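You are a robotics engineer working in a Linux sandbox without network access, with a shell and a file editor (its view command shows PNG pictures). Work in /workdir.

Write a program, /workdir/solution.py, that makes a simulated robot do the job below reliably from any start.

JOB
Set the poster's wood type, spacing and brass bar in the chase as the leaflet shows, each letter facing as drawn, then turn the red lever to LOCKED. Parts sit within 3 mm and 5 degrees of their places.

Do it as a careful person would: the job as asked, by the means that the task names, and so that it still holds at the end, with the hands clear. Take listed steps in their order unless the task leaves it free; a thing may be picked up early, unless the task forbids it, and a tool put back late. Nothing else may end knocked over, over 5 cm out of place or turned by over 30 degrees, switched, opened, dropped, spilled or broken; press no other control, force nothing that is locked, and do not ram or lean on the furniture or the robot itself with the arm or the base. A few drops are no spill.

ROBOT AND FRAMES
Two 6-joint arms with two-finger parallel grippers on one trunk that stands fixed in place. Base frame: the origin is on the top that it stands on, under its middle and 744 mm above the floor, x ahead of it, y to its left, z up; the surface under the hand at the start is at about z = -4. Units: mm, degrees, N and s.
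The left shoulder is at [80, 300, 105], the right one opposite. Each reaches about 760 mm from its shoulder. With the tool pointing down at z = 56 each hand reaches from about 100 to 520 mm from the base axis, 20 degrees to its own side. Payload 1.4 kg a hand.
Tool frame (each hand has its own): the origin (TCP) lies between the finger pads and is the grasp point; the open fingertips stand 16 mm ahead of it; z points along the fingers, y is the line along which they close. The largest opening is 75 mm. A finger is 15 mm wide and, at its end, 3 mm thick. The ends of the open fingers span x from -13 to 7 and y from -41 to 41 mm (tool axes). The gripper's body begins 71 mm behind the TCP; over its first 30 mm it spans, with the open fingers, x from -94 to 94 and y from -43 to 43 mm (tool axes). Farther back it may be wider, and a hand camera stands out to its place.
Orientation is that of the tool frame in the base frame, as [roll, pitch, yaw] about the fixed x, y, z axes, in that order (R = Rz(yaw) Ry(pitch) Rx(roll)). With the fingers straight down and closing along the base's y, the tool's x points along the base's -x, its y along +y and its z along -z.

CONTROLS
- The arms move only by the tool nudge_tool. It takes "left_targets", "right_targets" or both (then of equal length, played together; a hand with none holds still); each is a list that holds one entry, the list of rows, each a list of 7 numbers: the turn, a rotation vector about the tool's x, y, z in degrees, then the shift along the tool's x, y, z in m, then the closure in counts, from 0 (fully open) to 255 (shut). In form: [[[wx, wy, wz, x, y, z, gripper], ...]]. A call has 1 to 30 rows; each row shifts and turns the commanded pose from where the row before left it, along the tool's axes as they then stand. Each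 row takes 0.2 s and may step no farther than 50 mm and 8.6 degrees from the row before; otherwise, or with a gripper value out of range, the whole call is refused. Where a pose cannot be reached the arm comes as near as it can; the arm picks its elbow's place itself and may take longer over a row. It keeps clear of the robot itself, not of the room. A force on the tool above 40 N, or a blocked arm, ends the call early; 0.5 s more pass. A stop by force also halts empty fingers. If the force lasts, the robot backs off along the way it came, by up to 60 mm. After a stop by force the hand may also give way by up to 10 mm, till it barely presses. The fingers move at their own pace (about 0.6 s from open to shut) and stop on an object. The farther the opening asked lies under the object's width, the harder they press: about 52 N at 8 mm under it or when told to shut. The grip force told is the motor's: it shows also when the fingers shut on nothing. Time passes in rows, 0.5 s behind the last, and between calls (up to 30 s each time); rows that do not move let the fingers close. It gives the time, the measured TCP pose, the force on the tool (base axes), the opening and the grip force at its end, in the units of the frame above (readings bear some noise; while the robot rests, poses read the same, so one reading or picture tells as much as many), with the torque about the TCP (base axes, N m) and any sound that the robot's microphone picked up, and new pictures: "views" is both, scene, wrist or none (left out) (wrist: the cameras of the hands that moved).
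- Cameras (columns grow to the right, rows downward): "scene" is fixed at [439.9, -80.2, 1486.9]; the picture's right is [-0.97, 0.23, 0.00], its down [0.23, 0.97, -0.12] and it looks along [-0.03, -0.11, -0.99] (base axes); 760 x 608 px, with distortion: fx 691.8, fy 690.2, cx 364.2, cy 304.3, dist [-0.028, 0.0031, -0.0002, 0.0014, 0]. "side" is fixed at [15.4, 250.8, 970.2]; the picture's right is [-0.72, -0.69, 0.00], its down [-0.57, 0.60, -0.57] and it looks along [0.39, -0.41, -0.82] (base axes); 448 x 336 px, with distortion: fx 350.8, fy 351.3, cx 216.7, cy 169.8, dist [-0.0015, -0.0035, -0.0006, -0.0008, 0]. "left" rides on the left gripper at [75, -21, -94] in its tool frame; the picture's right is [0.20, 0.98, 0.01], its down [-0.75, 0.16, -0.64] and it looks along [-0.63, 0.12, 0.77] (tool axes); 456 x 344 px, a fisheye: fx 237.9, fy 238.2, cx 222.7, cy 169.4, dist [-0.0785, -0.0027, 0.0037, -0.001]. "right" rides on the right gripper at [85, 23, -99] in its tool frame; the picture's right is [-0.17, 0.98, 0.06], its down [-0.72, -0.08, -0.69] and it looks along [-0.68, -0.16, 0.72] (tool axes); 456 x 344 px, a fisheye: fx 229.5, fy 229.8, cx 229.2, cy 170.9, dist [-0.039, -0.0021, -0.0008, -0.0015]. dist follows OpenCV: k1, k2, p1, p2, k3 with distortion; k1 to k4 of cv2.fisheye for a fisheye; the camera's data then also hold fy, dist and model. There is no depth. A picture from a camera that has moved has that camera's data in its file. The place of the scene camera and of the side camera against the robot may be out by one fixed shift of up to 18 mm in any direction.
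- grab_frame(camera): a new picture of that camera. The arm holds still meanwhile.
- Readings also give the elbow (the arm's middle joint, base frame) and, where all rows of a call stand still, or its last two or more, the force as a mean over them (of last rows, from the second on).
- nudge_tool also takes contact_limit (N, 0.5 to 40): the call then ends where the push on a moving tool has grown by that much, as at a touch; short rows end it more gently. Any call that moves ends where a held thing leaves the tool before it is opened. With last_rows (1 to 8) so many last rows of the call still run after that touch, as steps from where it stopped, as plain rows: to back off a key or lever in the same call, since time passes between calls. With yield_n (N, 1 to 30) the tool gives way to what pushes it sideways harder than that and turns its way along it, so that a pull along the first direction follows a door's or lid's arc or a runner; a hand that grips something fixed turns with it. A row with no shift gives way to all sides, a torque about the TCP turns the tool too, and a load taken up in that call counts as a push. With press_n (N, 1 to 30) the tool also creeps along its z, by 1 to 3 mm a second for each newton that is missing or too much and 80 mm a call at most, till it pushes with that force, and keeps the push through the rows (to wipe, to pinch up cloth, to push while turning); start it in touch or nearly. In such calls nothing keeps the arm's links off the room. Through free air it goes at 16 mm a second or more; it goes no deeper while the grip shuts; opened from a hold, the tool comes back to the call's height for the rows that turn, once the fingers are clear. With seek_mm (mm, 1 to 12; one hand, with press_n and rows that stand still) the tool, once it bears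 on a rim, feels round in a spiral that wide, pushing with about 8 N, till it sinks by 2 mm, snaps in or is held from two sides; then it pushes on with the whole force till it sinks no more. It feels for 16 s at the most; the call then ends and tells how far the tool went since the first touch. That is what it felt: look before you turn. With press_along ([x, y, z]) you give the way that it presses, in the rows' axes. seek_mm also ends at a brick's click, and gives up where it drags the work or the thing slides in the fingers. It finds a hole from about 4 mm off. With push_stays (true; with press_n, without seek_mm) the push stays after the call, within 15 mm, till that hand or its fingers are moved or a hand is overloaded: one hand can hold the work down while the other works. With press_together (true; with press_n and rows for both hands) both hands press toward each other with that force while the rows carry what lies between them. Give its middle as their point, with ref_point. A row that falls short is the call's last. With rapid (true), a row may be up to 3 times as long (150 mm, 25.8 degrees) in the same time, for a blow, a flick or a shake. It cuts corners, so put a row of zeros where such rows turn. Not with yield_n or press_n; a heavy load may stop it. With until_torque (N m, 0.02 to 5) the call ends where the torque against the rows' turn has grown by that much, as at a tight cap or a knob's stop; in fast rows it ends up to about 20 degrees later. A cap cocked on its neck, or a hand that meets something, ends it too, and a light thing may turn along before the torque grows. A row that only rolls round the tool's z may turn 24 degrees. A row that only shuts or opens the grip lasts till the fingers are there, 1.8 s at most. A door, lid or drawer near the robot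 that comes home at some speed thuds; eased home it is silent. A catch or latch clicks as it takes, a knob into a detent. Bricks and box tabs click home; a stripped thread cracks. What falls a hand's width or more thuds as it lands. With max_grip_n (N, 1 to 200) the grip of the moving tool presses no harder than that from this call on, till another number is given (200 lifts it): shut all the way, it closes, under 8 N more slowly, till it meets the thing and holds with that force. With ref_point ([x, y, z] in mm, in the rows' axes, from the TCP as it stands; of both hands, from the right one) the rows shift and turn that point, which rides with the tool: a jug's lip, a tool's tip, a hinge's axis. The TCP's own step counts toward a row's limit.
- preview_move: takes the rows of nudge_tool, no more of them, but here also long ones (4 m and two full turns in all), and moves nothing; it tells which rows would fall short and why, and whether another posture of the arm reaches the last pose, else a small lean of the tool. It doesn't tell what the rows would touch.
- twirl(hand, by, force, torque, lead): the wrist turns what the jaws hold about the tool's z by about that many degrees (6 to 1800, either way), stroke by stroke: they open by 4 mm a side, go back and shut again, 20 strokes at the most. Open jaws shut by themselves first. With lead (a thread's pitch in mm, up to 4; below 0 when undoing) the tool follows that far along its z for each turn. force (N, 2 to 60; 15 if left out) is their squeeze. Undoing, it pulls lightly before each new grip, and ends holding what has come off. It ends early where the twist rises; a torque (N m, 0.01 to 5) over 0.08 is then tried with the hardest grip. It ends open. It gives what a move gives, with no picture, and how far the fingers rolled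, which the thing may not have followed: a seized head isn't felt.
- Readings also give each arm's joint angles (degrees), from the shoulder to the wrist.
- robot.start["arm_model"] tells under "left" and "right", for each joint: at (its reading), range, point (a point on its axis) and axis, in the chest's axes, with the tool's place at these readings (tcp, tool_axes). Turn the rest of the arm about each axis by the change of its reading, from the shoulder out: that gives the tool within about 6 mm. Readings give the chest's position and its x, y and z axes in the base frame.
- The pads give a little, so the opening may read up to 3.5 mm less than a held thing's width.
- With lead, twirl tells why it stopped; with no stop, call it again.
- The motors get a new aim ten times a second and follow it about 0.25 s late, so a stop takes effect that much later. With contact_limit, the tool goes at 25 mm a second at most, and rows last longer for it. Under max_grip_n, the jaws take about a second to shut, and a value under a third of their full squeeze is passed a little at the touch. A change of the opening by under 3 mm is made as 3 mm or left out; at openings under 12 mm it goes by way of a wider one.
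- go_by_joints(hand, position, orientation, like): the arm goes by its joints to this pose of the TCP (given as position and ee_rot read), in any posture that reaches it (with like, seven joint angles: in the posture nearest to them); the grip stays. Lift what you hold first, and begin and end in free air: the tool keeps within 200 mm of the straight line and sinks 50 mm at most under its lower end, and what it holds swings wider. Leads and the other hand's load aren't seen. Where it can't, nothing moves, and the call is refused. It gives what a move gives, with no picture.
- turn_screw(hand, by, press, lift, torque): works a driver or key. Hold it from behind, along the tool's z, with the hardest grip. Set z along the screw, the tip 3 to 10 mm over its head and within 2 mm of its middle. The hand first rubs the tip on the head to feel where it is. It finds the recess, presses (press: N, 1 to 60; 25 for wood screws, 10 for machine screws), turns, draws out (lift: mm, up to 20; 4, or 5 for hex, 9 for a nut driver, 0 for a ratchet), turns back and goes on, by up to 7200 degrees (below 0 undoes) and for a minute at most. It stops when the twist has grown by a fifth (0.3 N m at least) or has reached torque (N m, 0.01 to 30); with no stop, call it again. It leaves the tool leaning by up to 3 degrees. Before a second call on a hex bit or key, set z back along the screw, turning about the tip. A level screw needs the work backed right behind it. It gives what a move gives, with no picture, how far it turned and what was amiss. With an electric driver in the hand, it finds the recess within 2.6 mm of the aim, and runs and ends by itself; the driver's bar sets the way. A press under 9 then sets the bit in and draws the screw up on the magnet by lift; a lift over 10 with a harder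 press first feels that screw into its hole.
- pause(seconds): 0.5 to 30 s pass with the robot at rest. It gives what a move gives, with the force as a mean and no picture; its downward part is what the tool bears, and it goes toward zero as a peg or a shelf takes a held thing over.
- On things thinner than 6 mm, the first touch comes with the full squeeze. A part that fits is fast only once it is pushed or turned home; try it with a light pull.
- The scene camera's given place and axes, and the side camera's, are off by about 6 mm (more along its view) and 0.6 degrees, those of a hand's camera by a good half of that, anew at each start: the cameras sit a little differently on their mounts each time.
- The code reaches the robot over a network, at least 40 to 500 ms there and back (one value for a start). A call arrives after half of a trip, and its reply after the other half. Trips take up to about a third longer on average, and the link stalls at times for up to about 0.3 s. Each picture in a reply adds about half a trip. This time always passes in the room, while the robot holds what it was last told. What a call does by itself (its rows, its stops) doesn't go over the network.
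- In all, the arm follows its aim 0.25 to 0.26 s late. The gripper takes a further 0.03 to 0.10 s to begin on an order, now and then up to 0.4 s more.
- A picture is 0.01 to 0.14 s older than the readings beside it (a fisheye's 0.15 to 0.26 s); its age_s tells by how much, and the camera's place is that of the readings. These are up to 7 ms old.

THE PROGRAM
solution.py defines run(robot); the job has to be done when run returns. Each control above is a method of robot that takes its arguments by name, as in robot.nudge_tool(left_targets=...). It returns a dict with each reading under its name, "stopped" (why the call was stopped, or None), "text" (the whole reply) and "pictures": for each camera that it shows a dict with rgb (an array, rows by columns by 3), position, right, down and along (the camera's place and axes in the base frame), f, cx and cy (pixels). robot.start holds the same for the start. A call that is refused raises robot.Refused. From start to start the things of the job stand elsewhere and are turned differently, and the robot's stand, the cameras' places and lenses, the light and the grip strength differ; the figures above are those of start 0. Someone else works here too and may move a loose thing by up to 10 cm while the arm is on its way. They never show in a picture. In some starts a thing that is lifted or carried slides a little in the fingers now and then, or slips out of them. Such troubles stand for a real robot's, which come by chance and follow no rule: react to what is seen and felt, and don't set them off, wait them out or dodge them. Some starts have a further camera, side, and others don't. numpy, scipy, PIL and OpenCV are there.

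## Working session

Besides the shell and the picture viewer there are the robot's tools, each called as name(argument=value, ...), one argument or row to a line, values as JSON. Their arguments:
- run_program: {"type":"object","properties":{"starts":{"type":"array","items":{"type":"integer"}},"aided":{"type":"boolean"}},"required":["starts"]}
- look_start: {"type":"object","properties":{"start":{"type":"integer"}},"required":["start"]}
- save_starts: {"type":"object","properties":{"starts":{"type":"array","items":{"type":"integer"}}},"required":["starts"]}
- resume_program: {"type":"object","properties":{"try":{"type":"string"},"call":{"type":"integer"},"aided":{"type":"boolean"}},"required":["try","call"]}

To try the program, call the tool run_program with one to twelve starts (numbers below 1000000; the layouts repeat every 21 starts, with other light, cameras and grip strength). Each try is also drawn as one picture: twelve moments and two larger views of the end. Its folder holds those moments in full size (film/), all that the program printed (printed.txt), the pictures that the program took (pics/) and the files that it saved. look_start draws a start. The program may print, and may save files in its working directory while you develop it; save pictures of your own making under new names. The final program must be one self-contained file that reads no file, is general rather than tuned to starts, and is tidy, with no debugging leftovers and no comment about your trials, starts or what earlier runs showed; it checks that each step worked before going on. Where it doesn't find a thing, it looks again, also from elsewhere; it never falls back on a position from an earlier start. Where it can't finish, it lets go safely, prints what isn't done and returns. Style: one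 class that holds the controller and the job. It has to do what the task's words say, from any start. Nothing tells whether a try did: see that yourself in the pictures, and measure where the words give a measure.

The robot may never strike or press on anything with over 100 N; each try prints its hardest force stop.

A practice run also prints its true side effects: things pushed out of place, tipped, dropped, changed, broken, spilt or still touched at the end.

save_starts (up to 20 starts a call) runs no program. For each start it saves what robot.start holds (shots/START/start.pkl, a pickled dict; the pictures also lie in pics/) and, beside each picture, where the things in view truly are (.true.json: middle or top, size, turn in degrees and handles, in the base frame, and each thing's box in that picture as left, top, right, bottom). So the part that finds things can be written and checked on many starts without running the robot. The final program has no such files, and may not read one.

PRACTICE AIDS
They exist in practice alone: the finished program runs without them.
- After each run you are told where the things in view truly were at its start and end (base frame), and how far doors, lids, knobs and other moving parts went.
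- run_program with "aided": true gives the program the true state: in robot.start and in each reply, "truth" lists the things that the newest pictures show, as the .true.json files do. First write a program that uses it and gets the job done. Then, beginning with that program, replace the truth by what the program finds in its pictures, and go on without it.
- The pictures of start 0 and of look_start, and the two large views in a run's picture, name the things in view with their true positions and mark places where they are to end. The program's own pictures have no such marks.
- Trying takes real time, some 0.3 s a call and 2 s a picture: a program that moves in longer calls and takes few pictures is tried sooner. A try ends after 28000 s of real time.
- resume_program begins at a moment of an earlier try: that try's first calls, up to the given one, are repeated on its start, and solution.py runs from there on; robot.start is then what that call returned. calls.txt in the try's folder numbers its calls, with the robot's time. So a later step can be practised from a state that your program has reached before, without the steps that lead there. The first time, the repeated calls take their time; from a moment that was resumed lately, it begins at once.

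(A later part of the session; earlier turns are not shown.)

```bash
cd /workdir && cat src/p4_parts.py && cat src/p4b_tumbled.py
```

```text
# ------------------------------------------------------- parts in pictures


def make_view(picture, pose, scale, doubt):
    """A picture with its camera's pose; doubt is how far heights in it may be out. No part lies within solids."""
    rgb = picture['rgb'].astype(np.float32)
    grid = np.stack(np.meshgrid(np.arange(rgb.shape[1]), np.arange(rgb.shape[0])), -1)
    rim = (norm(grid - (picture['cx'], picture['cy']), axis=-1) > 0.96 * picture['f']) & (picture['model'] == 'fisheye')
    return Record(lens=picture, pose=pose, scale=scale, doubt=doubt, rgb=rgb, gray=rgb.mean(2), hidden=rim,
                  rays=rays(picture, grid), close=picture['model'] == 'fisheye', solids=[])


def lighter(colours, least):
    """The typical colour among the lighter ones, from that percentile up."""
    low, high = np.percentile(colours.sum(1), (least, 75 + least / 4))
    return np.median(colours[(colours.sum(1) >= low) & (colours.sum(1) <= high)], 0)


def level(view, table):
    """Makes the view's colours relative to the bare table, which is the lighter half of the given pixels. A channel
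    that is burnt out tells nothing of the hue, and is taken to be as light as the lightest."""
    burnt = view.rgb > 246
    sound = table & ~grow(burnt.any(2), 1)
    rgb = view.rgb / lighter(view.rgb[sound], 90 - 35 * sound.sum() / table.sum())
    rgb = np.where(burnt, rgb.max(2, keepdims=True), rgb)
    rgb /= lighter(rgb[table], 55)
    small = cv2.resize(rgb, None, fx=0.25, fy=0.25, interpolation=cv2.INTER_AREA)
    free = cv2.resize(view.hidden.astype(np.float32), small.shape[1::-1], interpolation=cv2.INTER_AREA) == 0
    white = np.ones_like(small)
    for tolerance, dimmest, width in ((0.15, 0.55, 12), (0.09, 0.7, 6), (0.06, 0.8, 4)):
        light, warmth, tint = np.moveaxis(small / white @ TONES, -1, 0)
        bare = free & (np.hypot(warmth, tint) < tolerance) & (light > dimmest) & (light < 2 - dimmest)
        white = (blur(small * bare[..., None], width) + 0.01 * white) / (blur(bare, width)[..., None] + 0.01)
    view.gray, view.image = rgb.mean(2), rgb / cv2.resize(white, rgb.shape[1::-1])
    view.tones = blur(view.image, 0.7) @ TONES


@functools.lru_cache(maxsize=None)
def faces(kind, sides):
    """A part's faces from back to front: labels 1 to 3 by their axis, 4 and 5 for the flank and face of the glyph."""
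    if kind in FALLEN:
        points, spans = faces(FALLEN[kind], (-sides[2], sides[1], sides[0]))
        return points[:, ::-1] * (1, 1, -1), spans
    low, high = -HALF[kind], HALF[kind] - [0, 0, RELIEF * (kind in GLYPH)]
    body = []
    for axis in np.flatnonzero(sides):
        corners = np.roll(at_height(CORNERS, sides[axis]), axis + 1, axis=1)
        body.append((int(axis) + 1, [dense(np.where(corners > 0, high, low), 12 if kind in STRIPS else 3)]))
    glyph = [(label, [dense(at_height(ring, high[2] + RELIEF * rise), 2) for ring in GLYPH[kind]])
             for label, rise in ((4, 0), (4, 0.5), (5, 1)) if kind in GLYPH]
    ordered = body + glyph if sides[2] > 0 else glyph + body
    ends = iter(np.cumsum([len(ring) for _, rings in ordered for ring in rings]))
    spans = [(label, [np.s_[end - len(ring):end] for ring, end in zip(rings, ends)]) for label, rings in ordered]
    return np.vstack([ring for _, rings in ordered for ring in rings]), spans


def render(kind, eye, to_pixels, shape, fine):
    """The share of each pixel that each of a part's five kinds of face covers."""
    points, spans = faces(kind, tuple(np.sign(eye) * (np.abs(eye) > HALF[kind])))
    uv = np.round(((np.clip(to_pixels(points), -3000, 3000) + 0.5) * fine - 0.5) * 16).astype(np.int32)
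    labels = np.zeros((shape[0] * fine, shape[1] * fine), np.uint8)
    for label, rings in spans:
        cv2.fillPoly(labels, [uv[ring] for ring in rings], label, shift=4)
    labels = cv2.erode(labels, None) if fine > 2 else labels
    return np.stack([cv2.resize(cv2.compare(labels, k, cv2.CMP_EQ), shape[::-1], interpolation=cv2.INTER_AREA)
                     for k in range(1, 6)], -1).astype(np.float32) / 255


def usual_colours(kind, pose, gleam=1):
    light = 0.55 + (gleam - 0.55) * np.abs(pose[2, [2, 1, 0, 0, 0] if kind in FALLEN else [0, 1, 2, 2, 2]])
    return np.minimum(np.array([COLOUR[kind]] * 3 + [INK] * 2) * light[:, None], GLARE).astype(np.float32)


def draw(view, kind, pose, softness):
    """The part as it would look there, in the colours that suit the picture best."""
    T = rescaled(inv(view.pose) @ pose, 1 / view.scale)
    uv = project(view.lens, dense(box_corners((T, HALF[kind])), 4))
    pad = 7 + 4 * softness
    low, high = np.clip([uv.min(0) - pad, uv.max(0) + pad], 0, view.gray.shape[::-1]).astype(int)
    if (high - low).min() < 8:
        return None
    crop = np.s_[low[1]:high[1], low[0]:high[0]]
    seen, free = view.image[crop], ~view.hidden[crop]
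    cover = blur(render(kind, inv(T)[:3, 3], lambda P: project(view.lens, apply(T, P)) - low, free.shape, 4), 0.8)
    body = cover.sum(2)
    use = free & (blur(body, 0.7 + softness) > 0.02)
    if (body * free).sum() < 15:
        return None
    outside = ((blur(body, 0.7) < 0.03) & free) + np.float32(1e-6)
    ground = blur(seen * outside[..., None], 2.5) / blur(outside, 2.5)[..., None]
    A, y = cover[use], (seen - (1 - body)[..., None] * ground)[use]
    weight, usual = np.ones((len(A), 1), np.float32), usual_colours(kind, pose)
    for _ in range(2):
        colours = np.linalg.solve(A.T @ (A * weight) + 0.5 * np.eye(5), A.T @ (y * weight) + 0.5 * usual)
        weight = 1 / (1 + ((A @ colours - y) ** 2).sum(1, keepdims=True) / 0.15 ** 2)
    drawn = cover @ colours.astype(np.float32) + (1 - body)[..., None] * ground
    return Record(T=T, low=low, seen=seen, drawn=drawn, use=use, free=free, cover=cover, body=body, ground=ground,
                  colours=colours, usual=usual)


def fit_part(view, kind, guess, sigma, steps=(2, 1.5, 1, 0.7, 0.7, 0.7)):
    """Refines a part's pose on the picture; sigma is the doubt in the guess, in the part's axes."""
    if kind in SPACERS:
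        return fit_metal(view, kind, guess, sigma)
    x, prior, half, pose = np.zeros(6), np.diag(1 / np.square(sigma)), HALF[kind], guess
    for softness in steps:
        d = draw(view, kind, pose, softness)
        if d is None:
            return None
        error = blur((d.drawn - d.seen) * d.free[..., None], softness)[d.use]
        down, right = np.gradient(blur(d.drawn, softness), axis=(0, 1))
        eye = inv(d.T)[:3, 3]
        ray = rays(view.lens, np.argwhere(d.use)[:, ::-1] + d.low) @ d.T[:3, :3] + 1e-9
        a, b = (-half - eye) / ray, (half - eye) / ray
        depth = np.minimum(np.minimum(a, b).max(1), np.maximum(a, b).min(1))
        flow = pose_jacobian(view.lens, d.T, np.clip(eye + ray * depth[:, None], -half, half))[1]
        J = -(right[d.use][:, :, None] * flow[:, None, 0] + down[d.use][:, :, None] * flow[:, None, 1]).reshape(-1, 6)
        square = (error ** 2).sum(1)
        weight = np.repeat(1 / (np.median(square) + square / 9 + 1e-5), 3) / (4 + 12 * softness ** 2)
        x -= np.linalg.solve(J.T @ (J * weight[:, None]) + prior, J.T @ (weight * error.ravel()) + prior @ x)
        pose = guess @ twist(np.r_[x[:3] * view.scale, x[3:]])
    return rate(view, kind, pose)


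def rate(view, kind, pose):
    """How much of the picture the part explains (gain), and what share it leaves unexplained (misfit)."""
    d = draw(view, kind, pose, 0)
    if d is None:
        return None
    lights = np.arange(0.5, 2.4 if kind in BRASS else 1.7, 0.02)
    lit = np.minimum(d.usual * lights[:, None, None], GLARE if kind in BRASS else 2)
    best = norm(lit - d.colours, axis=2).argmin(0)
    colours = (0.3 * d.colours + 0.7 * lit[best, range(5)]).astype(np.float32)
    shade = np.clip(d.ground.mean(2, keepdims=True), 0.75, 1.1)
    drawn = d.cover @ colours + (1 - d.body)[..., None] * shade
    bare, left = ((blur((d.seen - other) * d.free[..., None], 0.8)[d.use] @ TONES) ** 2 for other in (shade, drawn))
    uninked = kind in GLYPH and (d.colours[4] @ TONES)[:2].sum() > 0.85
    return Record(kind=kind, pose=pose, gain=bare.sum() - 3 * left.sum(), misfit=left.sum() / bare.sum(),
                  hue_misfit=left[:, 1].sum() / bare[:, 1].sum() + uninked,
                  shown=(d.body * d.free).sum() / d.body.sum())


def block_edges(kind, eye):
    """Short pieces of the edges of a plain block that the eye sees, each as five points."""
    half, pieces = HALF[kind], []
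    for axis, corner in itertools.product(range(3), at_height(CORNERS, 0)):
        middle, count = np.roll(corner, axis + 1) * half, int(np.ceil(half[axis] / 5))
        if (middle * (eye - middle) > 0).any():
            shares = np.linspace(-0.85, 0.85, 5 * count).reshape(count, 5, 1)
            pieces.append(middle + shares * half * np.eye(3)[axis])
    return np.vstack(pieces)


def fit_metal(view, kind, guess, sigma):
    """Metal mirrors, and steel can have the table's own colour, so it is fitted and rated by its sharp edges."""
    pieces = block_edges(kind, (inv(guess) @ view.pose)[:3, 3] / view.scale) * view.scale
    hidden = view.hidden.astype(np.float32)
    random, x, spread, pose = np.random.default_rng(0), np.zeros(6), np.eye(6) / 3, guess
    for _ in range(3):
        uv = pixels(view, apply(pose, pieces))
        length = norm(uv[:, -1] - uv[:, 0], axis=1)
        across = (uv[:, -1] - uv[:, 0])[:, ::-1] * (1, -1) / length[:, None]
        lines = uv[:, :, None] + across[:, None, None] * np.arange(-60, 61)[:, None] / 4
        profiles, covered = (sum(sample(image, lines[:, k], 1) for k in range(5)) / 5 for image in (view.tones, hidden))
        steps = sum(np.roll(profiles, 4 * k, 1) * weight for k, weight in ((-3, 1 / 3), (-1, -1), (1, 1), (3, -1 / 3)))
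        free, strength = maximum_filter1d(covered, 17) == 0, ((steps / FAINT) ** 2).sum(2)
        strength = np.where(free, strength / ((0.15 if view.close else 0.3) + 3 * np.percentile(strength, 30)), 1)
        scores = np.log1p(strength) * length[:, None] / 5
        scores[:, :12] = scores[:, -12:] = 0
        J = np.einsum('ni,nij->nj', across, pose_jacobian(view.lens, inv(view.pose) @ pose, pieces[:, 2])[1]) * sigma
        origin = x
        for _ in range(3):
            tries = random.multivariate_normal(x, spread, 3000)
            places = np.clip(np.round(4 * (tries - origin) @ J.T) + 60, 0, 120).astype(int)
            best = tries[np.argsort((tries ** 2).sum(1) - scores[range(len(pieces)), places].sum(1))[:60]]
            x, spread = best[:20].mean(0), 1.5 * np.cov(best.T)
        pose = guess @ twist(x * sigma)
    weight = length * free[:, 60]
    missing = weight @ (1 / (1 + strength[:, 59:62].max(1)))
    top, rim = (pixels(view, apply(pose, dense(at_height(CORNERS * share, 1), n) * HALF[kind] * view.scale))[None]
                for share, n in ((0.5, 3), (1, 8)))
    light, warmth, _ = sample(view.tones, top)[0].T
    unlike = ((light < 0.5) | (np.abs(warmth + 0.1) > 0.25)) & (sample(hidden, top, 1)[0] == 0)
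    wooden = np.median(sample(view.tones, rim)[..., 1]) > 0.08
    return Record(kind=kind, pose=pose, gain=weight.sum() - 2.5 * missing, misfit=(missing + 1) / (weight.sum() + 1),
                  hue_misfit=unlike.sum() / 6 + 0.6 * wooden, shown=weight.sum() / length.sum())


def grain(image):
    """How clearly an edge runs through each pixel, as a vector at twice its angle."""
    down, right = np.gradient(blur(image, 0.6) - blur(image, 2.5), axis=(0, 1))
    a, b, c = (blur(product.sum(2), 0.6) for product in (right ** 2, down ** 2, right * down))
    return np.dstack([a - b, 2 * c]) / (a + b + 0.06)[..., None]


def guesses(view, spot, reach, kinds):
    """For each kind and way round, the pose on the table that best matches the picture round the spot."""
    step, found = 1.8 * view.scale, []
    eye = view.pose[:3, 3]
    free = (~view.hidden).astype(np.float32)
    image = blur(view.image - 1, max(0.3, 0.4 * step * view.lens['f'] / norm(eye - spot)))
    for kind in kinds:
        half = HALF[kind] * view.scale
        top = spot[2] + 2 * half[2]
        n = int(norm(half[:2]) / step + 2 * half[2] * min(norm((eye - spot)[:2]) / (eye[2] - spot[2]), 1) / step) + 2
        m = int((reach + half[0] * (kind in STRIPS)) / step)
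        grid = spot[:2] + step * np.stack(np.meshgrid(*[np.arange(-n - m, n + m + 1)] * 2), -1)
        uv = pixels(view, at_height(grid, top))
        seen, weight = sample(image, uv), sample(free, uv)
        if kind in SPACERS:
            layers, weight = [grain(seen @ TONES / FAINT)], cv2.erode(weight, None)
        else:
            layers = [seen @ TONES, ((seen @ TONES) ** 2).sum(2)]
        layers = np.dstack(layers + [np.ones_like(weight)]) * weight[..., None]

        def flatten(points):
            way = apply(pose, points * view.scale) - eye
            return (eye[:2] + way[:, :2] * ((top - eye[2]) / way[:, 2:]) - spot[:2]) / step + n

        best = []
        for yaw in range(0, 180 if kind in EITHER_WAY else 360, 4 if kind in STRIPS else 12 if kind in GLYPH else 9):
            pose = shift(*spot) @ shift(z=half[2]) @ turn(z=yaw * DEG)
            cover = render(kind, apply(inv(pose), eye) / view.scale, flatten, (2 * n + 1,) * 2, 2)
            gains = [cv2.matchTemplate(layers, pattern, cv2.TM_CCORR) for pattern in patterns(kind, pose, cover)]
            _, gain, _, (column, row) = cv2.minMaxLoc(np.max(gains, 0))
            best.append((gain, kind, shift(*(grid[row + n, column + n] - spot[:2])) @ pose))
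        peaks = maximum_filter1d([gain for gain, _, _ in best], 5, mode='wrap')
        found += [guess for guess, peak in zip(best, peaks) if guess[0] == peak]
    return sorted(found, key=lambda g: -g[0])


def patterns(kind, pose, cover):
    """What guesses matches with the picture: a spacer's edges, or the colours of another part with its shadow."""
    if kind in SPACERS:
        edges = grain(3 * cover)
        yield np.dstack([edges, -0.35 * norm(edges, axis=2)])
        return
    cover = blur(cover, 0.7)
    body = cover.sum(2)
    for gleam in GLEAMS if kind in BRASS else (1,):
        drawn = (cover @ (usual_colours(kind, pose, gleam) - 1) - (0.4 * blur(body, 3) * (1 - body))[..., None]) @ TONES
        yield np.dstack([4 * drawn, -body, -2 * (drawn ** 2).sum(2)])


def has_room(view, kind, pose):
    core = dense(box_corners((pose, HALF[kind] * view.scale - 5))[:4], 12)
    return clearance(at_height(core[:, :2], -1), view.solids) > 0


def identify(view, spot, reach, kinds):
    """The best fitting parts round a spot on the table, best first."""
    rough = list(itertools.islice((g for g in guesses(view, spot, reach, kinds) if has_room(view, *g[1:])), 8))
    rough = [g for g in rough if g[0] > rough[0][0] - 0.3 * abs(rough[0][0]) and (g[0] > 0 or g[1] not in SPACERS)]
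    fits = [fit_part(view, kind, pose, (6, 6, view.doubt, 0.01, 0.01, 0.2)) for _, kind, pose in rough]
    return sorted((fit for fit in fits if fit and has_room(view, fit.kind, fit.pose)), key=lambda fit: -fit.gain)


def box_outline(view, box):
    """Mask of the pixels whose rays meet a box, and how far off they meet it."""
    pose, half = box
    depth = np.full(view.gray.shape, np.inf, np.float32)
    uv = pixels(view, dense(box_corners(box)[[0, 1, 2, 3, 0, 4, 5, 6, 7, 4]], 8))
    low, high = np.clip([uv.min(0) - 2, uv.max(0) + 3], 0, depth.shape[::-1]).astype(int)
    crop = np.s_[low[1]:high[1], low[0]:high[0]]
    T = inv(pose) @ view.pose
    ray = view.rays[crop] @ T[:3, :3].T + 1e-9
    a, b = (-half - T[:3, 3]) / ray, (half - T[:3, 3]) / ray
    near, far = np.minimum(a, b).max(-1), np.maximum(a, b).min(-1)
    depth[crop] = np.where((near < far) & (far > 0), near, np.inf)
    return np.isfinite(depth), depth


def screened(view, others, own=None):
    """The view with other things hidden, except where they lie behind the box own."""
    mine = np.inf if own is None else box_outline(view, own)[1]
    covered = np.zeros_like(view.hidden)
    for box in others:
        covered |= box_outline(view, box)[1] < mine
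    return Record(**{**vars(view), 'hidden': view.hidden | grow(covered, 1)})


def plausible(fit):
    return fit is not None and fit.shown > 0.3 and fit.misfit < 0.3 and fit.hue_misfit < 0.5


def convincing(fit):
    """Plain blocks are easily mimicked, so it takes more to believe in a new one."""
    if fit.kind in FALLEN and fit.misfit > 0.13:
        return False
    return plausible(fit) and (fit.shown > 0.72 or fit.kind in (*GLYPH, *STRIPS))


def find_parts(view, region, floor, groups):
    """The parts of these groups of kinds that lie on the plane z = floor within a region of the picture."""
    light, warmth, _ = np.moveaxis(blur(view.tones, 2), -1, 0)
    zoom = min(view.pose[2, 3] / view.lens['f'] / 1.8, 1)
    edges = norm(grain(cv2.resize(view.tones / FAINT, None, fx=zoom, fy=zoom, interpolation=cv2.INTER_AREA)), axis=2)
    edges = cv2.resize(edges, light.shape[::-1]) * ~grow(view.hidden | (warmth > 0.2) | (light < 0.5), 3 / zoom)
    parts = []
    for kinds in groups:
        steel = kinds[0] in SPACERS
        strength = blur(edges, 5 / zoom) / 0.35 if steel else warmth / (0.05 + 0.07 * light)
        strength *= region & ~grow(view.hidden, 3)
        for _ in range(15 if steel else 40):
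            _, peak, _, seed = cv2.minMaxLoc(strength)
            if peak < 1:
                break
            spot = on_plane(view, seed, floor + 12)
            strength[grow(box_outline(view, (shift(*spot), 12 + 8 * steel))[0], 1)] = 0
            fits = identify(view, at_height(spot[:2], floor), 28, kinds)
            if fits and convincing(fits[0]):
                fits[0].rivals = {fit.kind for fit in fits if fit.gain > 0.8 * fits[0].gain}
                parts.append(fits[0])
                view = screened(view, [(fits[0].pose, HALF[fits[0].kind] * view.scale)])
                strength[grow(view.hidden, 3)] = 0
    return parts


# ------------------------------------------- parts that may lie any way up


@functools.lru_cache(maxsize=None)
def surface(kind):
    """Points on a part's faces, with their normals by area and their ink; points on its edges, with their runs."""
    half, counts = HALF[kind], np.ceil(HALF[kind] / 2.2).astype(int)
    marks = [np.r_[-1, (np.arange(n) + 0.5) * 2 / n - 1, 1] for n in counts]
    grid = np.array(list(itertools.product(*marks)))
    outward, points = np.trunc(grid), grid * half
    face, edge = (np.abs(outward).sum(1) == k for k in (1, 2))
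    inked = np.array([sum(cv2.pointPolygonTest(np.float32(ring), tuple(point[:2]), False) > 0
                          for ring in GLYPH.get(kind, ())) == 1 for point in points]) & (grid[:, 2] == 1)
    points[~inked, 2] = np.minimum(points[~inked, 2], half[2] - RELIEF * (kind in GLYPH))
    sides = 2 * half / counts
    return Record(points=points[outward.any(1)], faces=points[face], normals=outward[face] * sides.prod() / sides,
                  inked=inked[face], edges=points[edge], outward=outward[edge], runs=(outward[edge] == 0) * sides)


def unlike(view, colour, dimmest, brightest):
    """How unlike a colour each pixel is, from 0 to 1, in whatever light."""
    tone = np.float32(colour) @ TONES
    light = np.clip(view.tones @ tone / (tone @ tone), dimmest, brightest)
    miss = ((view.tones - light[..., None] * tone) ** 2).sum(2)
    return miss / (miss + 0.03)


def evidence(view, kind, things, news=None):
    """For each pixel, how much it speaks for a part's body and for its ink, and how far off known things are.
    These are boxes, each with its colours. News tells where the picture has changed."""
    depth, odd = np.full(view.gray.shape, 1e4, np.float32), unlike(view, (1, 1, 1), 0.8, 1.1)
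    for box, colours in things:
        shape, distance = box_outline(view, box)
        if shape.any():
            depth = np.minimum(depth, distance)
            own = np.min([unlike(view, colour, 0.4, 1.5) for colour in colours], 0) + 0.15 * (len(colours) - 1)
            odd = np.where(grow(~shape, 2), np.where(grow(shape, 2), np.minimum(odd, own), odd), own)
    if news is not None:
        odd = (odd + 0.5) * news / 1.5
    gains = [(odd - unlike(view, colour, 0.4, 1.6)) * ~view.hidden for colour in (COLOUR[kind], INK)]
    edges = grain(view.tones / FAINT) * (~grow(view.hidden, 2) * (1 if news is None else news))[..., None]
    return Record(view=view, faces=np.float32(np.dstack(gains + [depth])), edges=np.float32(np.dstack([edges, depth])))


def likeness(clue, kind, turns, places):
    """How well each of many poses of a part suits the evidence of one picture."""
    view, shape = clue.view, surface(kind)
    R, p = view.pose[:3, :3].T @ turns, apply(inv(view.pose), places) / view.scale
    eyes = -np.einsum('nij,ni->nj', R, p)

    def look_up(points, image):
        P = np.float32(points @ R.transpose(0, 2, 1) + p[:, None])
        uv = project(view.lens, P)
        found = sample(image, uv)
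        return uv, found, found[..., 2] > norm(P, axis=-1) * view.scale - 4

    _, found, free = look_up(shape.faces, clue.faces)
    areas = np.maximum(eyes @ shape.normals.T - (shape.normals * shape.faces).sum(1), 0) / norm(p, axis=1)[:, None]
    score = (np.where(shape.inked, found[..., 1], found[..., 0]) * areas * free).sum(1)
    uv, found, free = look_up(shape.edges, clue.edges)
    run = (look_up(shape.edges + shape.runs, clue.edges)[0] - uv) @ (1, 1j) + 1e-6
    along = -(run.conj() ** 2 * (found[..., :2] @ (1, 1j))).real / np.abs(run) ** 2
    free &= ((eyes[:, None] - shape.edges) * shape.outward > 0).any(-1)
    return score + EW * ((along - 0.3) * np.abs(run) * free).sum(1) * norm(p, axis=1) / view.lens['f']


def resting_poses(kind, clues, spots, ground, random):
    """Poses, best first, in which a part may have come to rest near the spots. Ground gives the height at points."""
    points = surface(kind).points * clues[0].view.scale
    states = np.c_[spots, np.zeros(len(spots))]
    turns = np.resize(Rotation.create_group('O').as_matrix(), (len(spots), 3, 3))
    turns = Rotation.from_rotvec(random.uniform(0, 7, (len(spots), 1)) * (0, 0, 1)).as_matrix() @ turns
    for spread, kept in zip(np.geomspace(1, 0.1, ROUNDS), np.geomspace(len(spots), 12, ROUNDS).astype(int)):
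        count = 1500 // len(states)
        steps = random.normal(0, spread * np.array([8, 8, 1.5, 0.3, 0.3, 0.3]), (len(states), count, 6))
        steps = (steps * (random.random(steps.shape) < 0.6) * (np.arange(count) > 0)[:, None]).reshape(-1, 6)
        states = np.repeat(states, count, 0) + steps[:, :3]
        turns = Rotation.from_rotvec(steps[:, 3:]).as_matrix() @ np.repeat(turns, count, 0)
        turned = points @ turns.transpose(0, 2, 1)
        heights = (ground(turned[..., :2] + states[:, None, :2]) - turned[..., 2]).max(1)
        places = states + heights[:, None] * (0, 0, 1)
        scores = sum(likeness(clue, kind, turns, places) for clue in clues) - ZW * heights - 8 * states[:, 2] ** 2
        best = scores.reshape(-1, count).argmax(1) + np.arange(0, len(scores), count)
        best = best[np.argsort(-scores[best])[:kept]]
        states, turns = states[best], turns[best]
    return [frame(R, p) for R, p in zip(turns, places[best])], scores[best]


EW, ZW, ROUNDS = 3, 12, 24
```

```bash
cd /workdir && cat src/p5_class.py
```

```text
class Typesetter:
    """Drives both arms and does the job. Poses are in the chase's frame: origin in the middle of its bed, x to
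    its far wall, z up. A step that goes wrong raises RuntimeError and is tried again from what is then seen."""

    def __init__(self, robot):
        self.robot = robot
        self.reading = robot.start
        self.scale = 1.0
        self.scene = None
        self.table = np.zeros((0, 2), np.float32)
        self.cards = []
        self.loose = []
        self.shunned = []
        self.dropped = set()
        self.places = np.zeros((0, 2))
        self.lines = []
        self.slots = []
        self.lever = OPEN
        self.locked = False
        self.random = np.random.default_rng(0)
        self.arms = [self.new_arm(hand) for hand in ('left', 'right')]

    # ---------------------------------------------------------------- arms

    def new_arm(self, hand):
        picture = self.reading['pictures'][hand]
        camera = axes_frame([picture[k] for k in ('right', 'down', 'along')], picture['position'])
        arm = Record(hand=hand, chain=make_chain(self.reading, hand), opening=WIDEST, load=None, parked=False,
                     errors=np.zeros(15), base=np.eye(4), fix=np.eye(4), sense=0.0, q=None, sightings=[], mounts=[])
        self.read(arm)
        self.forget_aim(arm)
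        arm.given_mount = arm.mount = inv(arm.aim) @ camera
        return arm

    def read(self, arm):
        R = Rotation.from_euler('xyz', self.reading[arm.hand + '_ee_rot'], degrees=True).as_matrix()
        joints = np.radians(self.reading[arm.hand + '_joint angles'])[JOINTS]
        q = inverse(arm.chain, frame(R, self.reading[arm.hand + '_position']), joints)
        q = joints if q is None else q
        if arm.q is not None:
            arm.sense = np.clip(arm.sense + (q[0] - arm.q[0]) / PLAY, -1, 1)
        arm.q, arm.width = q, self.reading[arm.hand + '_gripper_width']

    @staticmethod
    def forget_aim(arm):
        arm.aim, arm.goal = forward(arm.chain, arm.q), arm.q
        arm.lead = arm.strain = np.zeros(6)

    @staticmethod
    def corrections(arm, errors, sense):
        """Where the arm truly stands, and what to add to its joint readings."""
        foot = shift(*arm.chain.point[0])
        return arm.base @ foot @ twist(errors[:6]) @ inv(foot), np.r_[sense * (errors[6] - PLAY), errors[7:12]]

    def posture(self, arm, q):
        """The true pose of the tool and the joints' places at these readings."""
        stand, offsets = self.corrections(arm, arm.errors, arm.sense)
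        tool, joints, _ = links(arm.chain, q + offsets)
        return arm.fix @ stand @ tool, apply(arm.fix @ stand, joints)

    def tool(self, arm):
        return self.posture(arm, arm.q)[0]

    def solve(self, arm, tool, seed=None, margin=4 * DEG):
        """The readings at which the tool truly has that pose, or None."""
        stand, offsets = self.corrections(arm, arm.errors, arm.sense)
        q = inverse(arm.chain, inv(arm.fix @ stand) @ tool, seed)
        if q is None:
            return None
        q, (low, high) = q - offsets, arm.chain.range.T
        return q if (q > low + margin).all() and (q < high - margin).all() else None

    @staticmethod
    def rows(arm, poses, opening):
        closure = int(np.clip(round(255 * (1 - opening / WIDEST)), 0, 255))
        steps = [between(a, b) for a, b in zip([arm.aim] + poses, poses)]
        return {arm.hand + '_targets': [[(step[3:] / DEG).tolist() + (step[:3] / 1000).tolist() + [closure]
                                         for step in steps]]}

    def send(self, arm, poses, views='none'):
        for k in range(0, len(poses), 30):
            self.reading = self.robot.nudge_tool(**self.rows(arm, poses[k:k + 30], arm.opening), views=views)
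            arm.aim = poses[k:k + 30][-1]
            self.read(arm)
            if self.reading['stopped'] or 'out of reach' in self.reading['text']:
                self.forget_aim(arm)
                if self.reading['stopped'] or norm((poses[-1] - arm.aim)[:3, 3]) > 14:
                    raise RuntimeError(self.reading['stopped'] or f'the {arm.hand} arm fell short')
                return

    def straining(self, arm, q, point, force, torque=(0, 0, 0)):
        """How far the soft joints must be strained for a point of the tool to push with that force."""
        tool, points, axes = links(arm.chain, q)
        R = arm.base[:3, :3].T
        return (np.cross(axes, apply(tool, point) - points) @ R @ force + axes @ R @ torque) / STIFFNESS

    def follow(self, arm, path, touching=False):
        """Sends the arm through joint positions, aiming ahead by what friction and the load take. In free air,
        part of the miss is put down to a drift of the robot's commanded pose."""
        poses = []
        for q in path:
            arm.lead, arm.goal = np.clip(arm.lead + 10 * (q - arm.goal), -SLACK, SLACK), q
            if arm.load and arm.load.kind in BRASS:
                q = q + self.straining(arm, q, arm.load.seat[:3, 3], (0, 0, BAR_WEIGHT * self.scale ** 3))
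            last, pose = (poses or [arm.aim])[-1], forward(arm.chain, in_range(arm.chain, q + arm.lead))
            step = between(last, pose)
            n = int(max(norm(step[:3]) / 45, norm(step[3:]) / (8.3 * DEG))) + 1
            poses += [last @ twist(step * k / n) for k in range(1, n)] + [pose]
        self.send(arm, poses)
        if not touching:
            miss = between(forward(arm.chain, in_range(arm.chain, arm.goal)), forward(arm.chain, arm.q))
            if norm(miss[:3]) > 30 or norm(miss[3:]) > 7 * DEG:
                raise RuntimeError(f'the {arm.hand} arm is held up')
            arm.aim, arm.goal = arm.aim @ twist(miss / max(3.5, 0.7 * norm(miss[:3]))), arm.q

    def grip(self, arm, opening):
        arm.opening = opening
        self.send(arm, [arm.aim] * 3)

    def relax(self, arm):
        """Takes the push off whatever the hand bears on."""
        arm.goal, arm.lead, arm.strain = arm.q, np.zeros(6), np.zeros(6)
        self.follow(arm, [arm.q], touching=True)

    def line(self, arm, tool, pace=8, force=None, torque=(0, 0, 0)):
        """Moves the tool straight to a pose, by pace mm a row. With a force, it is to push that hard there."""
        path = [arm.goal - arm.strain]
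        start = self.posture(arm, path[0])[0]
        way = between(start, tool)
        n = int(max(norm(way[:3]), 120 * norm(way[3:])) / pace) + 1
        for k in range(1, n + 1):
            path.append(self.solve(arm, start @ twist(way * k / n), path[-1], margin=-8 * DEG))
            if path[-1] is None:
                raise RuntimeError(f'a pose is out of the {arm.hand} arm\'s reach')
        strain = np.zeros(6) if force is None else self.straining(arm, path[-1], PAD, force, torque)
        strains, arm.strain = np.linspace(arm.strain, strain, len(path)), strain
        self.follow(arm, (path + strains)[1:], touching=force is not None)

    def settle(self, arm, tool, within=1.5):
        """Moves the tool to a pose in free air, and again if it has come to rest too far off."""
        for leniency in (1, 1.15, 1.3, 1.6, 1 + 4 / within):
            self.line(arm, tool)
            miss = between(tool @ shift(*PAD), self.tool(arm) @ shift(*PAD))
            if max(norm(miss[:3] * (1, 1, 0.7)), norm(miss[3:]) / (0.7 * DEG)) < within * leniency:
                return
        raise RuntimeError(f'something is in the {arm.hand} hand\'s way')

    # ----------------------------------------------------------- clearance

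    def box(self, part):
        return part.pose, HALF[part.kind] * self.scale

    def parts(self, but=None):
        return [part for part in self.loose + [slot.part for slot in self.slots] if part and part is not but]

    def walls(self):
        boxes = []
        for side, normal in enumerate(NORMALS):
            away, length = np.roll(INNER, side)
            middle = (normal * (away + WALL / 2) + (0, 0, WALL_TOP / 2 - 1)) * self.scale
            half = np.array([WALL / 2, length + WALL, WALL_TOP / 2 + 1]) * self.scale
            boxes.append((shift(*middle) @ turn(z=side * 90 * DEG), half))
        return boxes

    def lever_pose(self, angle):
        return shift(*PIVOT * self.scale) @ turn(z=angle)

    def lever_boxes(self):
        boxes = [(shift(21.2, 0, LEVER_TOP / 2), (14.3, LEVER_WIDTH / 2, LEVER_TOP / 2))]
        boxes += [(shift(-1.8, 3.2, CAM_TOP / 2) @ turn(z=k * 30 * DEG), (12.8, 3.4, CAM_TOP / 2)) for k in range(6)]
        return [(self.lever_pose(self.lever) @ rescaled(pose, self.scale), np.multiply(half, self.scale))
                for pose, half in boxes]

    def stands(self):
        """The robot's own fixed pieces: the low ones and the tall ones."""
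        feet = [apply(self.corrections(arm, arm.errors, 0)[0], arm.chain.point[0])[:2] for arm in self.arms]
        heading = turn(z=wrap(np.arctan2(*(feet[0] - feet[1])[::-1]) - np.pi / 2, np.pi))
        *feet, middle = [shift(*foot, -BED * self.scale) @ heading for foot in feet + [np.mean(feet, 0)]]
        middle = middle @ shift(-self.arms[0].chain.point[0, 0])
        low = [(foot @ shift(z=3), np.array([37, 101, 3])) for foot in feet]
        tall = [(middle @ turn(y=-MAST_LEAN) @ shift(z=450), np.array([24, 24, 450]))]
        for spoke in (turn(z=k * 45 * DEG) for k in range(4)):
            low.append((middle @ spoke @ shift(z=10), np.array([53, 22, 10])))
            tall += [(pose @ spoke @ shift(z=55), np.array([36, 15, 55])) for pose in feet + [middle]]
        return low, tall

    def low_things(self, but=None):
        return self.walls() + self.lever_boxes() + self.stands()[0] + [self.box(part) for part in self.parts(but)]

    def tall_things(self):
        return self.stands()[1] + [(pose @ shift(70), half + (70, 0, 0)) for pose, half in self.cards]

    def room(self, arm, q, things, opening=WIDEST):
        """How far the arm with its load stays from tall things and from itself, and how low it comes."""
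        tool, joints = self.posture(arm, q)
        camera, wrist = arm.mount[:3, 3], np.array(WRIST) + (0, 0, 30)
        hand = [(finger_points(opening)[:, 1::2].reshape(-1, 3), 0), (np.linspace(camera, wrist, 6), 8), ([camera], 18),
                (list(itertools.product((-78, -44, -10), (-29, 0, 29), (-86,))), 17), ([wrist + (0, 0, 20)], 35)]
        if arm.load:
            hand.append((dense(box_corners((arm.load.seat, HALF[arm.load.kind] * self.scale)), 5), 0))
        balls = [(apply(tool, points), radius) for points, radius in hand]
        in_hand = sum(len(points) for points, _ in balls)
        balls += [(np.linspace(joints[2], joints[3], 6), 40), (joints[4:], 40)]
        points = np.vstack([points for points, _ in balls])
        radii = np.concatenate([[radius] * len(points) for points, radius in balls])
        upper_arm, heights = np.linspace(joints[1], joints[2], 12), points[:, 2] - radii
        gaps = [box_distance(points, box) - radii for box in things] + [heights[radii > 0] - 12]
        gaps.append(norm(points[:in_hand, None] - upper_arm, axis=-1).min(1) - radii[:in_hand] - 38)
        return min(gap.min() for gap in gaps), heights.min()

    @staticmethod
    def from_foot(arm, points):
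        return apply(inv(arm.base), points) - arm.chain.point[0]

    def reaches(self, arm, tool, opening, margin=4):
        """Whether the tool can come down to that pose from above. Near its own body the robot has the last word."""
        ahead, aside, _ = self.from_foot(arm, tool[:3, 3])
        if np.hypot(ahead, aside) > 650:
            return False
        stops, things = [None], self.tall_things()
        for pose in (shift(z=HOVER) @ tool, tool):
            stops.append(self.solve(arm, pose, stops[-1]))
            if stops[-1] is None or stops[-1][2] < STRETCHED or self.room(arm, stops[-1], things, opening)[0] < margin:
                return False
        if ahead > BODY_ZONE:
            return True
        self.make_way(arm)
        stops += [self.solve(arm, shift(-4, y, -4) @ tool, stops[-1], margin=0) for y in (-4, 4)]
        return all(q is not None for q in stops[1:]) and bool(self.route(arm, stops[1], opening, 20, stops[2:]))

    def arc(self, arm, stops):
        """A path through joint positions on which the tool rides a little higher than at the stops."""
        path = []
        for a, b in zip(stops, stops[1:]):
            start, end = (forward(arm.chain, q)[:3, 3] for q in (a, b))
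            n = int(max(norm(b - a) / (7 * DEG), norm(end - start) / 30)) + 1
            for t in np.arange(1, n) / n:
                q = a + (b - a) * t
                tool, points, axes = links(arm.chain, q)
                rise = np.cross(axes, tool[:3, 3] - points)[:, 2] * (0, 1, 1, 0, 0, 0)
                height = start[2] + (end[2] - start[2]) * t + min(12, 6 * n * min(t, 1 - t))
                path.append(q + rise * max(height - tool[2, 3], 0) / (rise @ rise))
            path.append(b)
        return path

    def clear_paths(self, arm, goal, opening, margin):
        """Paths to the goal that touch nothing: direct, or by way of folded postures."""
        things = self.tall_things()
        ends = np.min([self.room(arm, q, things, opening) for q in (arm.q, goal)], 0)
        need = np.minimum(ends - (1, 3), (margin, HOVER - 8))
        swing = np.array([1, 0, 0, 0, 0, 1])
        here, there = FOLDED + swing * arm.q, FOLDED + swing * goal
        detours = ([here + (there - here) * t + self.random.uniform(-1, 1, 6) * (0.5, 0.3, 0.3, 0.15, 0.3, 1)
                    for t in np.sort(self.random.uniform(size=1 + k % 2))] for k in range(80))
        for vias in itertools.chain([[], [there], [here], [here, there]], detours):
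            path = self.arc(arm, [arm.q, *(in_range(arm.chain, via, 0.1) for via in vias), goal])
            if all((self.room(arm, q, things, opening) >= need).all() for q in path[::-1]):
                yield path

    def route(self, arm, goal, opening, margin, beyond=()):
        """A clear path that the robot accepts too, along with what is to come beyond it; or None. The robot
        judges by the fingers as they stand, so near its body they are set first."""
        near = self.from_foot(arm, self.posture(arm, goal)[0][:3, 3])[0] < BODY_ZONE
        for path in itertools.islice(self.clear_paths(arm, goal, opening, margin), 8):
            if near and not arm.load and abs(arm.width - opening) > 5:
                self.grip(arm, opening)
            rows = path[::-(len(path) // 25 + 1)][::-1]
            poses = [forward(arm.chain, q) for q in rows + list(beyond)]
            short = re.search(r'fall short\D*(\d+)', self.robot.preview_move(**self.rows(arm, poses, opening))['text'])
            if not short:
                return path
            if int(short.group(1)) >= len(rows):
                break
        return None

    def go(self, arm, goal, margin=20):
        path = self.route(arm, goal, max(arm.opening, arm.load.width if arm.load else 0), margin)
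        if not path:
            raise RuntimeError(f'no clear way for the {arm.hand} arm')
        arm.strain = np.zeros(6)
        self.follow(arm, path)

    def make_way(self, arm):
        for other in self.arms:
            if other is not arm and not other.parked:
                self.rise(other)
                self.park(other)

    def travel(self, arm, tool, margin=20):
        """Takes the tool over the table to a pose, with the other arm out of the way."""
        self.make_way(arm)
        self.rise(arm)
        self.swing_to(arm, tool, margin)

    def swing_to(self, arm, tool, margin=20):
        arm.fix, arm.parked = np.eye(4), False
        goal = self.solve(arm, tool, margin=DEG)
        if goal is None:
            raise RuntimeError(f'a pose is out of the {arm.hand} arm\'s reach')
        self.go(arm, goal, margin)

    def park(self, arm, swing=120):
        """Swings the folded arm outward, off the table."""
        goal = FOLDED - (swing * DEG, 0, 0, 0, 0, 0)
        if self.scene is None:
            self.follow(arm, self.arc(arm, [arm.q, np.r_[arm.q[0], goal[1:]], goal]))
        else:
            self.go(arm, goal)
        arm.parked = True

    # ------------------------------------------------------------- looking

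    def look(self, arm):
        """A picture from the hand's camera with the hand itself, the robot's stands and the cards masked."""
        self.send(arm, [arm.aim] * 2, views='wrist')
        camera = self.tool(arm) @ turn(*arm.errors[12:]) @ arm.mount
        view = make_view(self.reading['pictures'][arm.hand], camera, self.scale, 3)
        hand = np.zeros(view.gray.shape, np.uint8)
        for finger in finger_points(arm.width):
            uv = project(view.lens, apply(inv(arm.mount), finger))
            cv2.fillConvexPoly(hand, cv2.convexHull(uv[:64].round().astype(np.int32)), 1)
            cv2.fillConvexPoly(hand, cv2.convexHull(uv[56:].round().astype(np.int32)), 1)
        body = (self.tool(arm) @ shift(-40, 0, -110), np.array([58, 70, 48]))
        view.hidden |= grow(hand, 2 if arm.mounts else 12)
        low, tall = self.stands()
        view = screened(view, [body] + self.cards + tall)
        view.solids = self.walls() + low
        spots = on_plane(view, np.indices(hand.shape).T[..., ::-1].transpose(1, 0, 2), 0)
        level(view, ~view.hidden & (norm(spots - camera[:3, 3], axis=-1) < 450))
        return view

    def sight_chase(self, arm, view, doubt=0.6):
        """Corrects the arm's pose by the chase's frame in the picture; tells whether that worked."""
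        held = [(self.tool(arm) @ arm.load.seat, HALF[arm.load.kind] * self.scale + 3)] if arm.load else []
        clear = screened(view, [self.box(part) for part in self.parts()] + held)
        if len(arm.sightings) < 3:
            guess, doubt, reaches = find_chase(clear, 90, 15), 20, (20, 12, 8, 4, 3, 2)
        else:
            guess, reaches = rescaled(view.pose, 1 / self.scale), (9, 5, 3, 2, 2)
        fit = fit_edges(clear, guess, chase_edges, [doubt] * 3 + [doubt / 250] * 3, reaches)
        if fit.hits < 60 or fit.share < 0.6:
            return False
        spread = np.linalg.inv(fit.info + 1e-6 * np.eye(6)) + np.diag(np.square([0.4] * 3 + [0.12 * DEG] * 3))
        arm.sightings.append((arm.q, arm.sense, fit.pose, np.linalg.cholesky(np.linalg.inv(spread)).T))
        camera = rescaled(fit.pose, self.scale)
        arm.fix, view.pose = camera @ inv(view.pose) @ arm.fix, camera
        return True

    def calibrate(self, arm, scale_doubt):
        """Fits the arm's stand, joint errors and camera, and the work's scale, to its sightings of the chase."""
        degrees = (0.7, 0.7, 3, 0.1, 1.5, 1.5, 2.5, 2.5, 2.5, 0.3, 0.3, 0.3)
        sigma = np.r_[20, 20, 15, np.radians(degrees), scale_doubt]

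        def misses(x):
            errors, scale = x[:-1] * sigma[:-1], self.scale + x[-1] * sigma[-1]
            rows = [x]
            for q, sense, seen, weight in arm.sightings:
                stand, offsets = self.corrections(arm, errors, sense)
                camera = stand @ forward(arm.chain, q + offsets) @ turn(*errors[12:]) @ arm.mount
                miss = weight @ between(seen, rescaled(camera, 1 / scale))
                rows.append(miss / (1 + miss @ miss / 16) ** 0.25)
            return np.concatenate(rows)

        x = least_squares(misses, np.r_[arm.errors, 0] / sigma, method='lm', ftol=1e-5).x * sigma
        arm.errors, arm.fix = x[:-1], np.eye(4)
        self.scale += x[-1]

    def viewpoints(self, arm, count):
        """Safe poses, as unlike as can be, from which the hand's camera sees much of the chase."""
        things, lens, found = self.tall_things(), self.robot.start['pictures'][arm.hand], []
        outline = chase_edges(np.array([0, 0, 200]))[0] * self.scale
        for _ in range(20000):
            q = self.random.uniform((-60, -15, 20, 40, 65, -100), (90, 75, 120, 84, 115, 100)) * DEG
            tool = self.posture(arm, q)[0]
            camera = tool @ arm.mount
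            if tool[2, 2] > -0.8 or not 140 < camera[2, 3] < 250 or norm(camera[:2, 3]) > 260:
                continue
            uv = project(lens, apply(inv(camera), outline)) - (lens['cx'], lens['cy'])
            sight = np.mean((norm(uv, axis=1) < 200) & (uv[:, 1] > -150) & (uv[:, 1] < 25))
            if sight > 0.5 and (np.array(self.room(arm, q, things)) > (45, 70)).all():
                found.append((sight - norm(camera[:3, 3]) / 600, q))
        if not found:
            raise RuntimeError(f'the {arm.hand} hand cannot see the chase')
        pool = np.array([q for _, q in sorted(found, key=lambda f: -f[0])[:max(30, len(found) // 2)]])
        chosen = [pool[0]]
        while len(chosen) < count:
            apart = norm((pool[:, None] - chosen) * (2, 1, 1, 1, 1, 0.5), axis=-1).min(1)
            chosen.append(pool[apart.argmax()])
        return [self.posture(arm, q)[0] for q in chosen]

    def learn_arm(self, arm, scale_doubt):
        """Finds where the hand's camera sits against the fingers, and the arm against the chase."""
        for tool in self.viewpoints(arm, 12):
            if len(arm.sightings) == 7:
                break
            try:
                self.travel(arm, tool, margin=40)
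            except RuntimeError:
                continue
            view = self.look(arm)
            whole = Record(**{**vars(view), 'hidden': np.zeros_like(view.hidden)})
            fit = fit_edges(whole, arm.given_mount, finger_edges, [3] * 3 + [0.006] * 3, (14, 10, 7, 5, 3, 2, 2))
            if fit.share > 0.6:
                arm.mounts.append(between(arm.given_mount, fit.pose))
                arm.mount = arm.given_mount @ twist(np.median(arm.mounts, 0))
            if self.sight_chase(arm, view, 3):
                self.calibrate(arm, scale_doubt if len(arm.sightings) > 3 else 1e-5)
        if len(arm.sightings) < 3:
            raise RuntimeError(f'the {arm.hand} hand\'s camera does not find the chase')

    def overhead(self, pose):
        view = make_view(self.robot.grab_frame(camera='scene')['pictures']['scene'], pose, self.scale, 0.5)
        level(view, box_outline(view, (np.eye(4), np.array([200, 400, 1])))[0])
        return view

    def find_workplace(self):
        """Finds the chase and the cards from above, with the arms swung out of the picture."""
        picture = self.robot.start['pictures']['scene']
        camera = axes_frame([picture[k] for k in ('right', 'down', 'along')], picture['position'])
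        for swing in (120, 90, 140):
            for arm in self.arms:
                self.park(arm, swing)
            view = self.overhead(shift(-330) @ camera)
            guess = find_chase(view, 500, 45)
            fit = fit_edges(view, guess, chase_edges, (20, 20, 40, 0.005, 0.005, 0.05), (6, 4, 3, 2, 2))
            if fit.share > 0.65:
                break
        else:
            raise RuntimeError('the chase is not in sight')
        self.scene, self.scale = fit.pose, camera[2, 3] / fit.pose[2, 3]
        view.pose = rescaled(self.scene, self.scale)
        self.cards = find_cards(view)
        for arm in self.arms:
            arm.base = view.pose @ inv(camera)
        self.arms.sort(key=lambda arm: norm(self.posture(arm, arm.q)[1][0]))
        for arm, scale_doubt in zip(self.arms, (0.02, 0.002)):
            self.learn_arm(arm, scale_doubt)

    def take_in(self, view, near=None):
        """Brings the list of loose parts up to date with a picture, all of it or round one part."""
        spots = on_plane(view, np.indices(view.gray.shape).T[..., ::-1].transpose(1, 0, 2), 8)
        region = (self.on_table(spots) > 15) & (norm(spots - view.pose[:3, 3], axis=-1) < 2 * view.pose[2, 3])
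        if near:
            region &= box_distance(spots, self.box(near)) < 25
        inside = (np.abs(spots[..., :2]) < INNER * self.scale).all(-1)
        known = self.walls() + self.lever_boxes() + [self.box(slot.part) for slot in self.slots if slot.part]
        view, kept = screened(view, [(pose, half + 2) for pose, half in known + self.stands()[0]]), []
        for part in self.loose:
            shape = box_outline(view, self.box(part))[0]
            if part is near or not (shape & region).any() or self.shown(view, part) < 0.8:
                kept.append(part)
            elif part.sure or view.close:
                fit = self.refit(view, part)
                if plausible(fit) and norm(fit.pose[:2, 3] - part.pose[:2, 3]) < 7:
                    part.pose = self.grounded(fit.pose, part) if near else part.pose
                    kept.append(part)
        self.loose = kept
        areas = (region & ~inside, -BED * self.scale, 0), (region & inside, 0, 0.75)
        self.discover(view, areas, known, [FAMILIES[0] + FAMILIES[1], FAMILIES[2]])
        wanted = [slot.kind for slot in self.slots if not slot.part]
        fallen = [kind for kind, letter in FALLEN.items() if len(self.stock(letter)) < wanted.count(letter)]
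        if fallen:
            self.discover(view, areas, known, [fallen])

    def discover(self, view, areas, known, groups):
        """Adds the parts that are new in the picture. An area: a region, its floor, how much of a part must show."""
        for area, floor, least in areas:
            rest = screened(view, [(part.pose, self.box(part)[1] + 2) for part in self.loose])
            for fit in find_parts(rest, area, floor, groups):
                middle = at_height(fit.pose[:2, 3], floor + HALF[fit.kind][2] * self.scale)
                pose = shift(*middle) @ turn(z=yaw_of(fit.pose))
                part = Record(kind=fit.kind, pose=pose, rivals=fit.rivals, sure=False, failed=[])
                shunned = any(p.kind == fit.kind and norm(p.pose[:3, 3] - middle) < 6 for p in self.shunned)
                if (fit.shown > least and (view.close or not shunned)
                        and clearance(middle, known + [self.box(p) for p in self.loose]) > 3
                        and self.on_table(box_corners(self.box(part))).min() > 0):
                    self.loose.append(part)
                    if part.kind in self.dropped & OTHER_SIDE.keys():
                        self.roll_over(part)

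    def roll_over(self, part):
        """Notes that a plain part lies on its other side. Pictures hardly tell the two apart, so one that has been
        dropped counts as rolled until the fingers have measured it."""
        kind = OTHER_SIDE[part.kind]
        part.pose = shift(z=(HALF[kind][2] - HALF[part.kind][2]) * self.scale) @ part.pose
        part.kind, part.failed = kind, []

    def stock(self, kind):
        return [part for part in self.loose if kind in (part.kind, RIGHTED.get(part.kind))]

    def forget(self, part):
        self.loose = [other for other in self.loose if other is not part]

    def shun(self, part):
        """Forgets a false find, so that the view from above does not bring it back."""
        self.forget(part)
        self.shunned.append(part)

    def shown(self, view, part):
        """The share of a part's top that the picture shows."""
        uv = pixels(view, dense(box_corners((part.pose, self.box(part)[1] * (0.8, 0.8, 1)))[4:], 6))
        return 1 - sample(view.hidden.astype(np.float32), uv[None], 1).mean()

    def refit(self, view, part):
        own = screened(view, self.walls() + [self.box(other) for other in self.parts(part)], self.box(part))
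        return fit_part(own, part.kind, part.pose, (6, 6, view.doubt, 0.01, 0.01, 0.1), (3, 2, 1.5, 1, 0.7, 0.7, 0.7))

    @staticmethod
    def grounded(pose, part):
        """A fitted pose, level and at the height that the part is known to have."""
        return shift(*pose[:2, 3], part.pose[2, 3]) @ turn(z=yaw_of(pose))

    def on_table(self, points):
        """How far points lie within the table's outline."""
        side = np.roll(self.table, -1, 0) - self.table
        inward = np.c_[-side[:, 1], side[:, 0]] / norm(side, axis=1)[:, None]
        return (points[..., :2] @ inward.T - (self.table * inward).sum(1)).min(-1)

    def survey(self, swing=120):
        """Looks over the whole table from above."""
        robot = []
        for arm in sorted(self.arms, key=lambda arm: arm.parked):
            self.park(arm, swing)
            tool, joints = self.posture(arm, arm.q)
            robot += [(shift(*point), np.full(3, 36)) for point in dense(np.vstack([joints[1:], tool[:3, 3]]), 5)[:-4]]
        view = self.overhead(rescaled(self.scene, self.scale))
        if not len(self.table):
            self.cards = find_cards(view)
        low, tall = self.stands()
        view = screened(view, self.cards + robot + tall)
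        view.solids = self.walls() + low
        bare = (norm(blur(view.image - 1, 1) @ TONES, axis=-1) < 0.2) & ~view.hidden
        patches = cv2.connectedComponents((~grow(~bare, 3)).astype(np.uint8))[1]
        by_chase = patches[box_outline(view, (np.eye(4), at_height(INNER * self.scale + 80, 1)))[0] & (patches > 0)]
        top = on_plane(view, np.argwhere(np.isin(patches, by_chase))[:, ::-1], 0)[:, :2]
        self.table = cv2.convexHull(np.vstack([self.table, top]).astype(np.float32))[:, 0]
        spots = self.table_spots(25)
        unseen = sample(grow(view.hidden, 22).astype(np.float32), pixels(view, at_height(spots, 0))[None], 1)[0]
        self.places = spots[unseen == 0]
        self.take_in(view)
```

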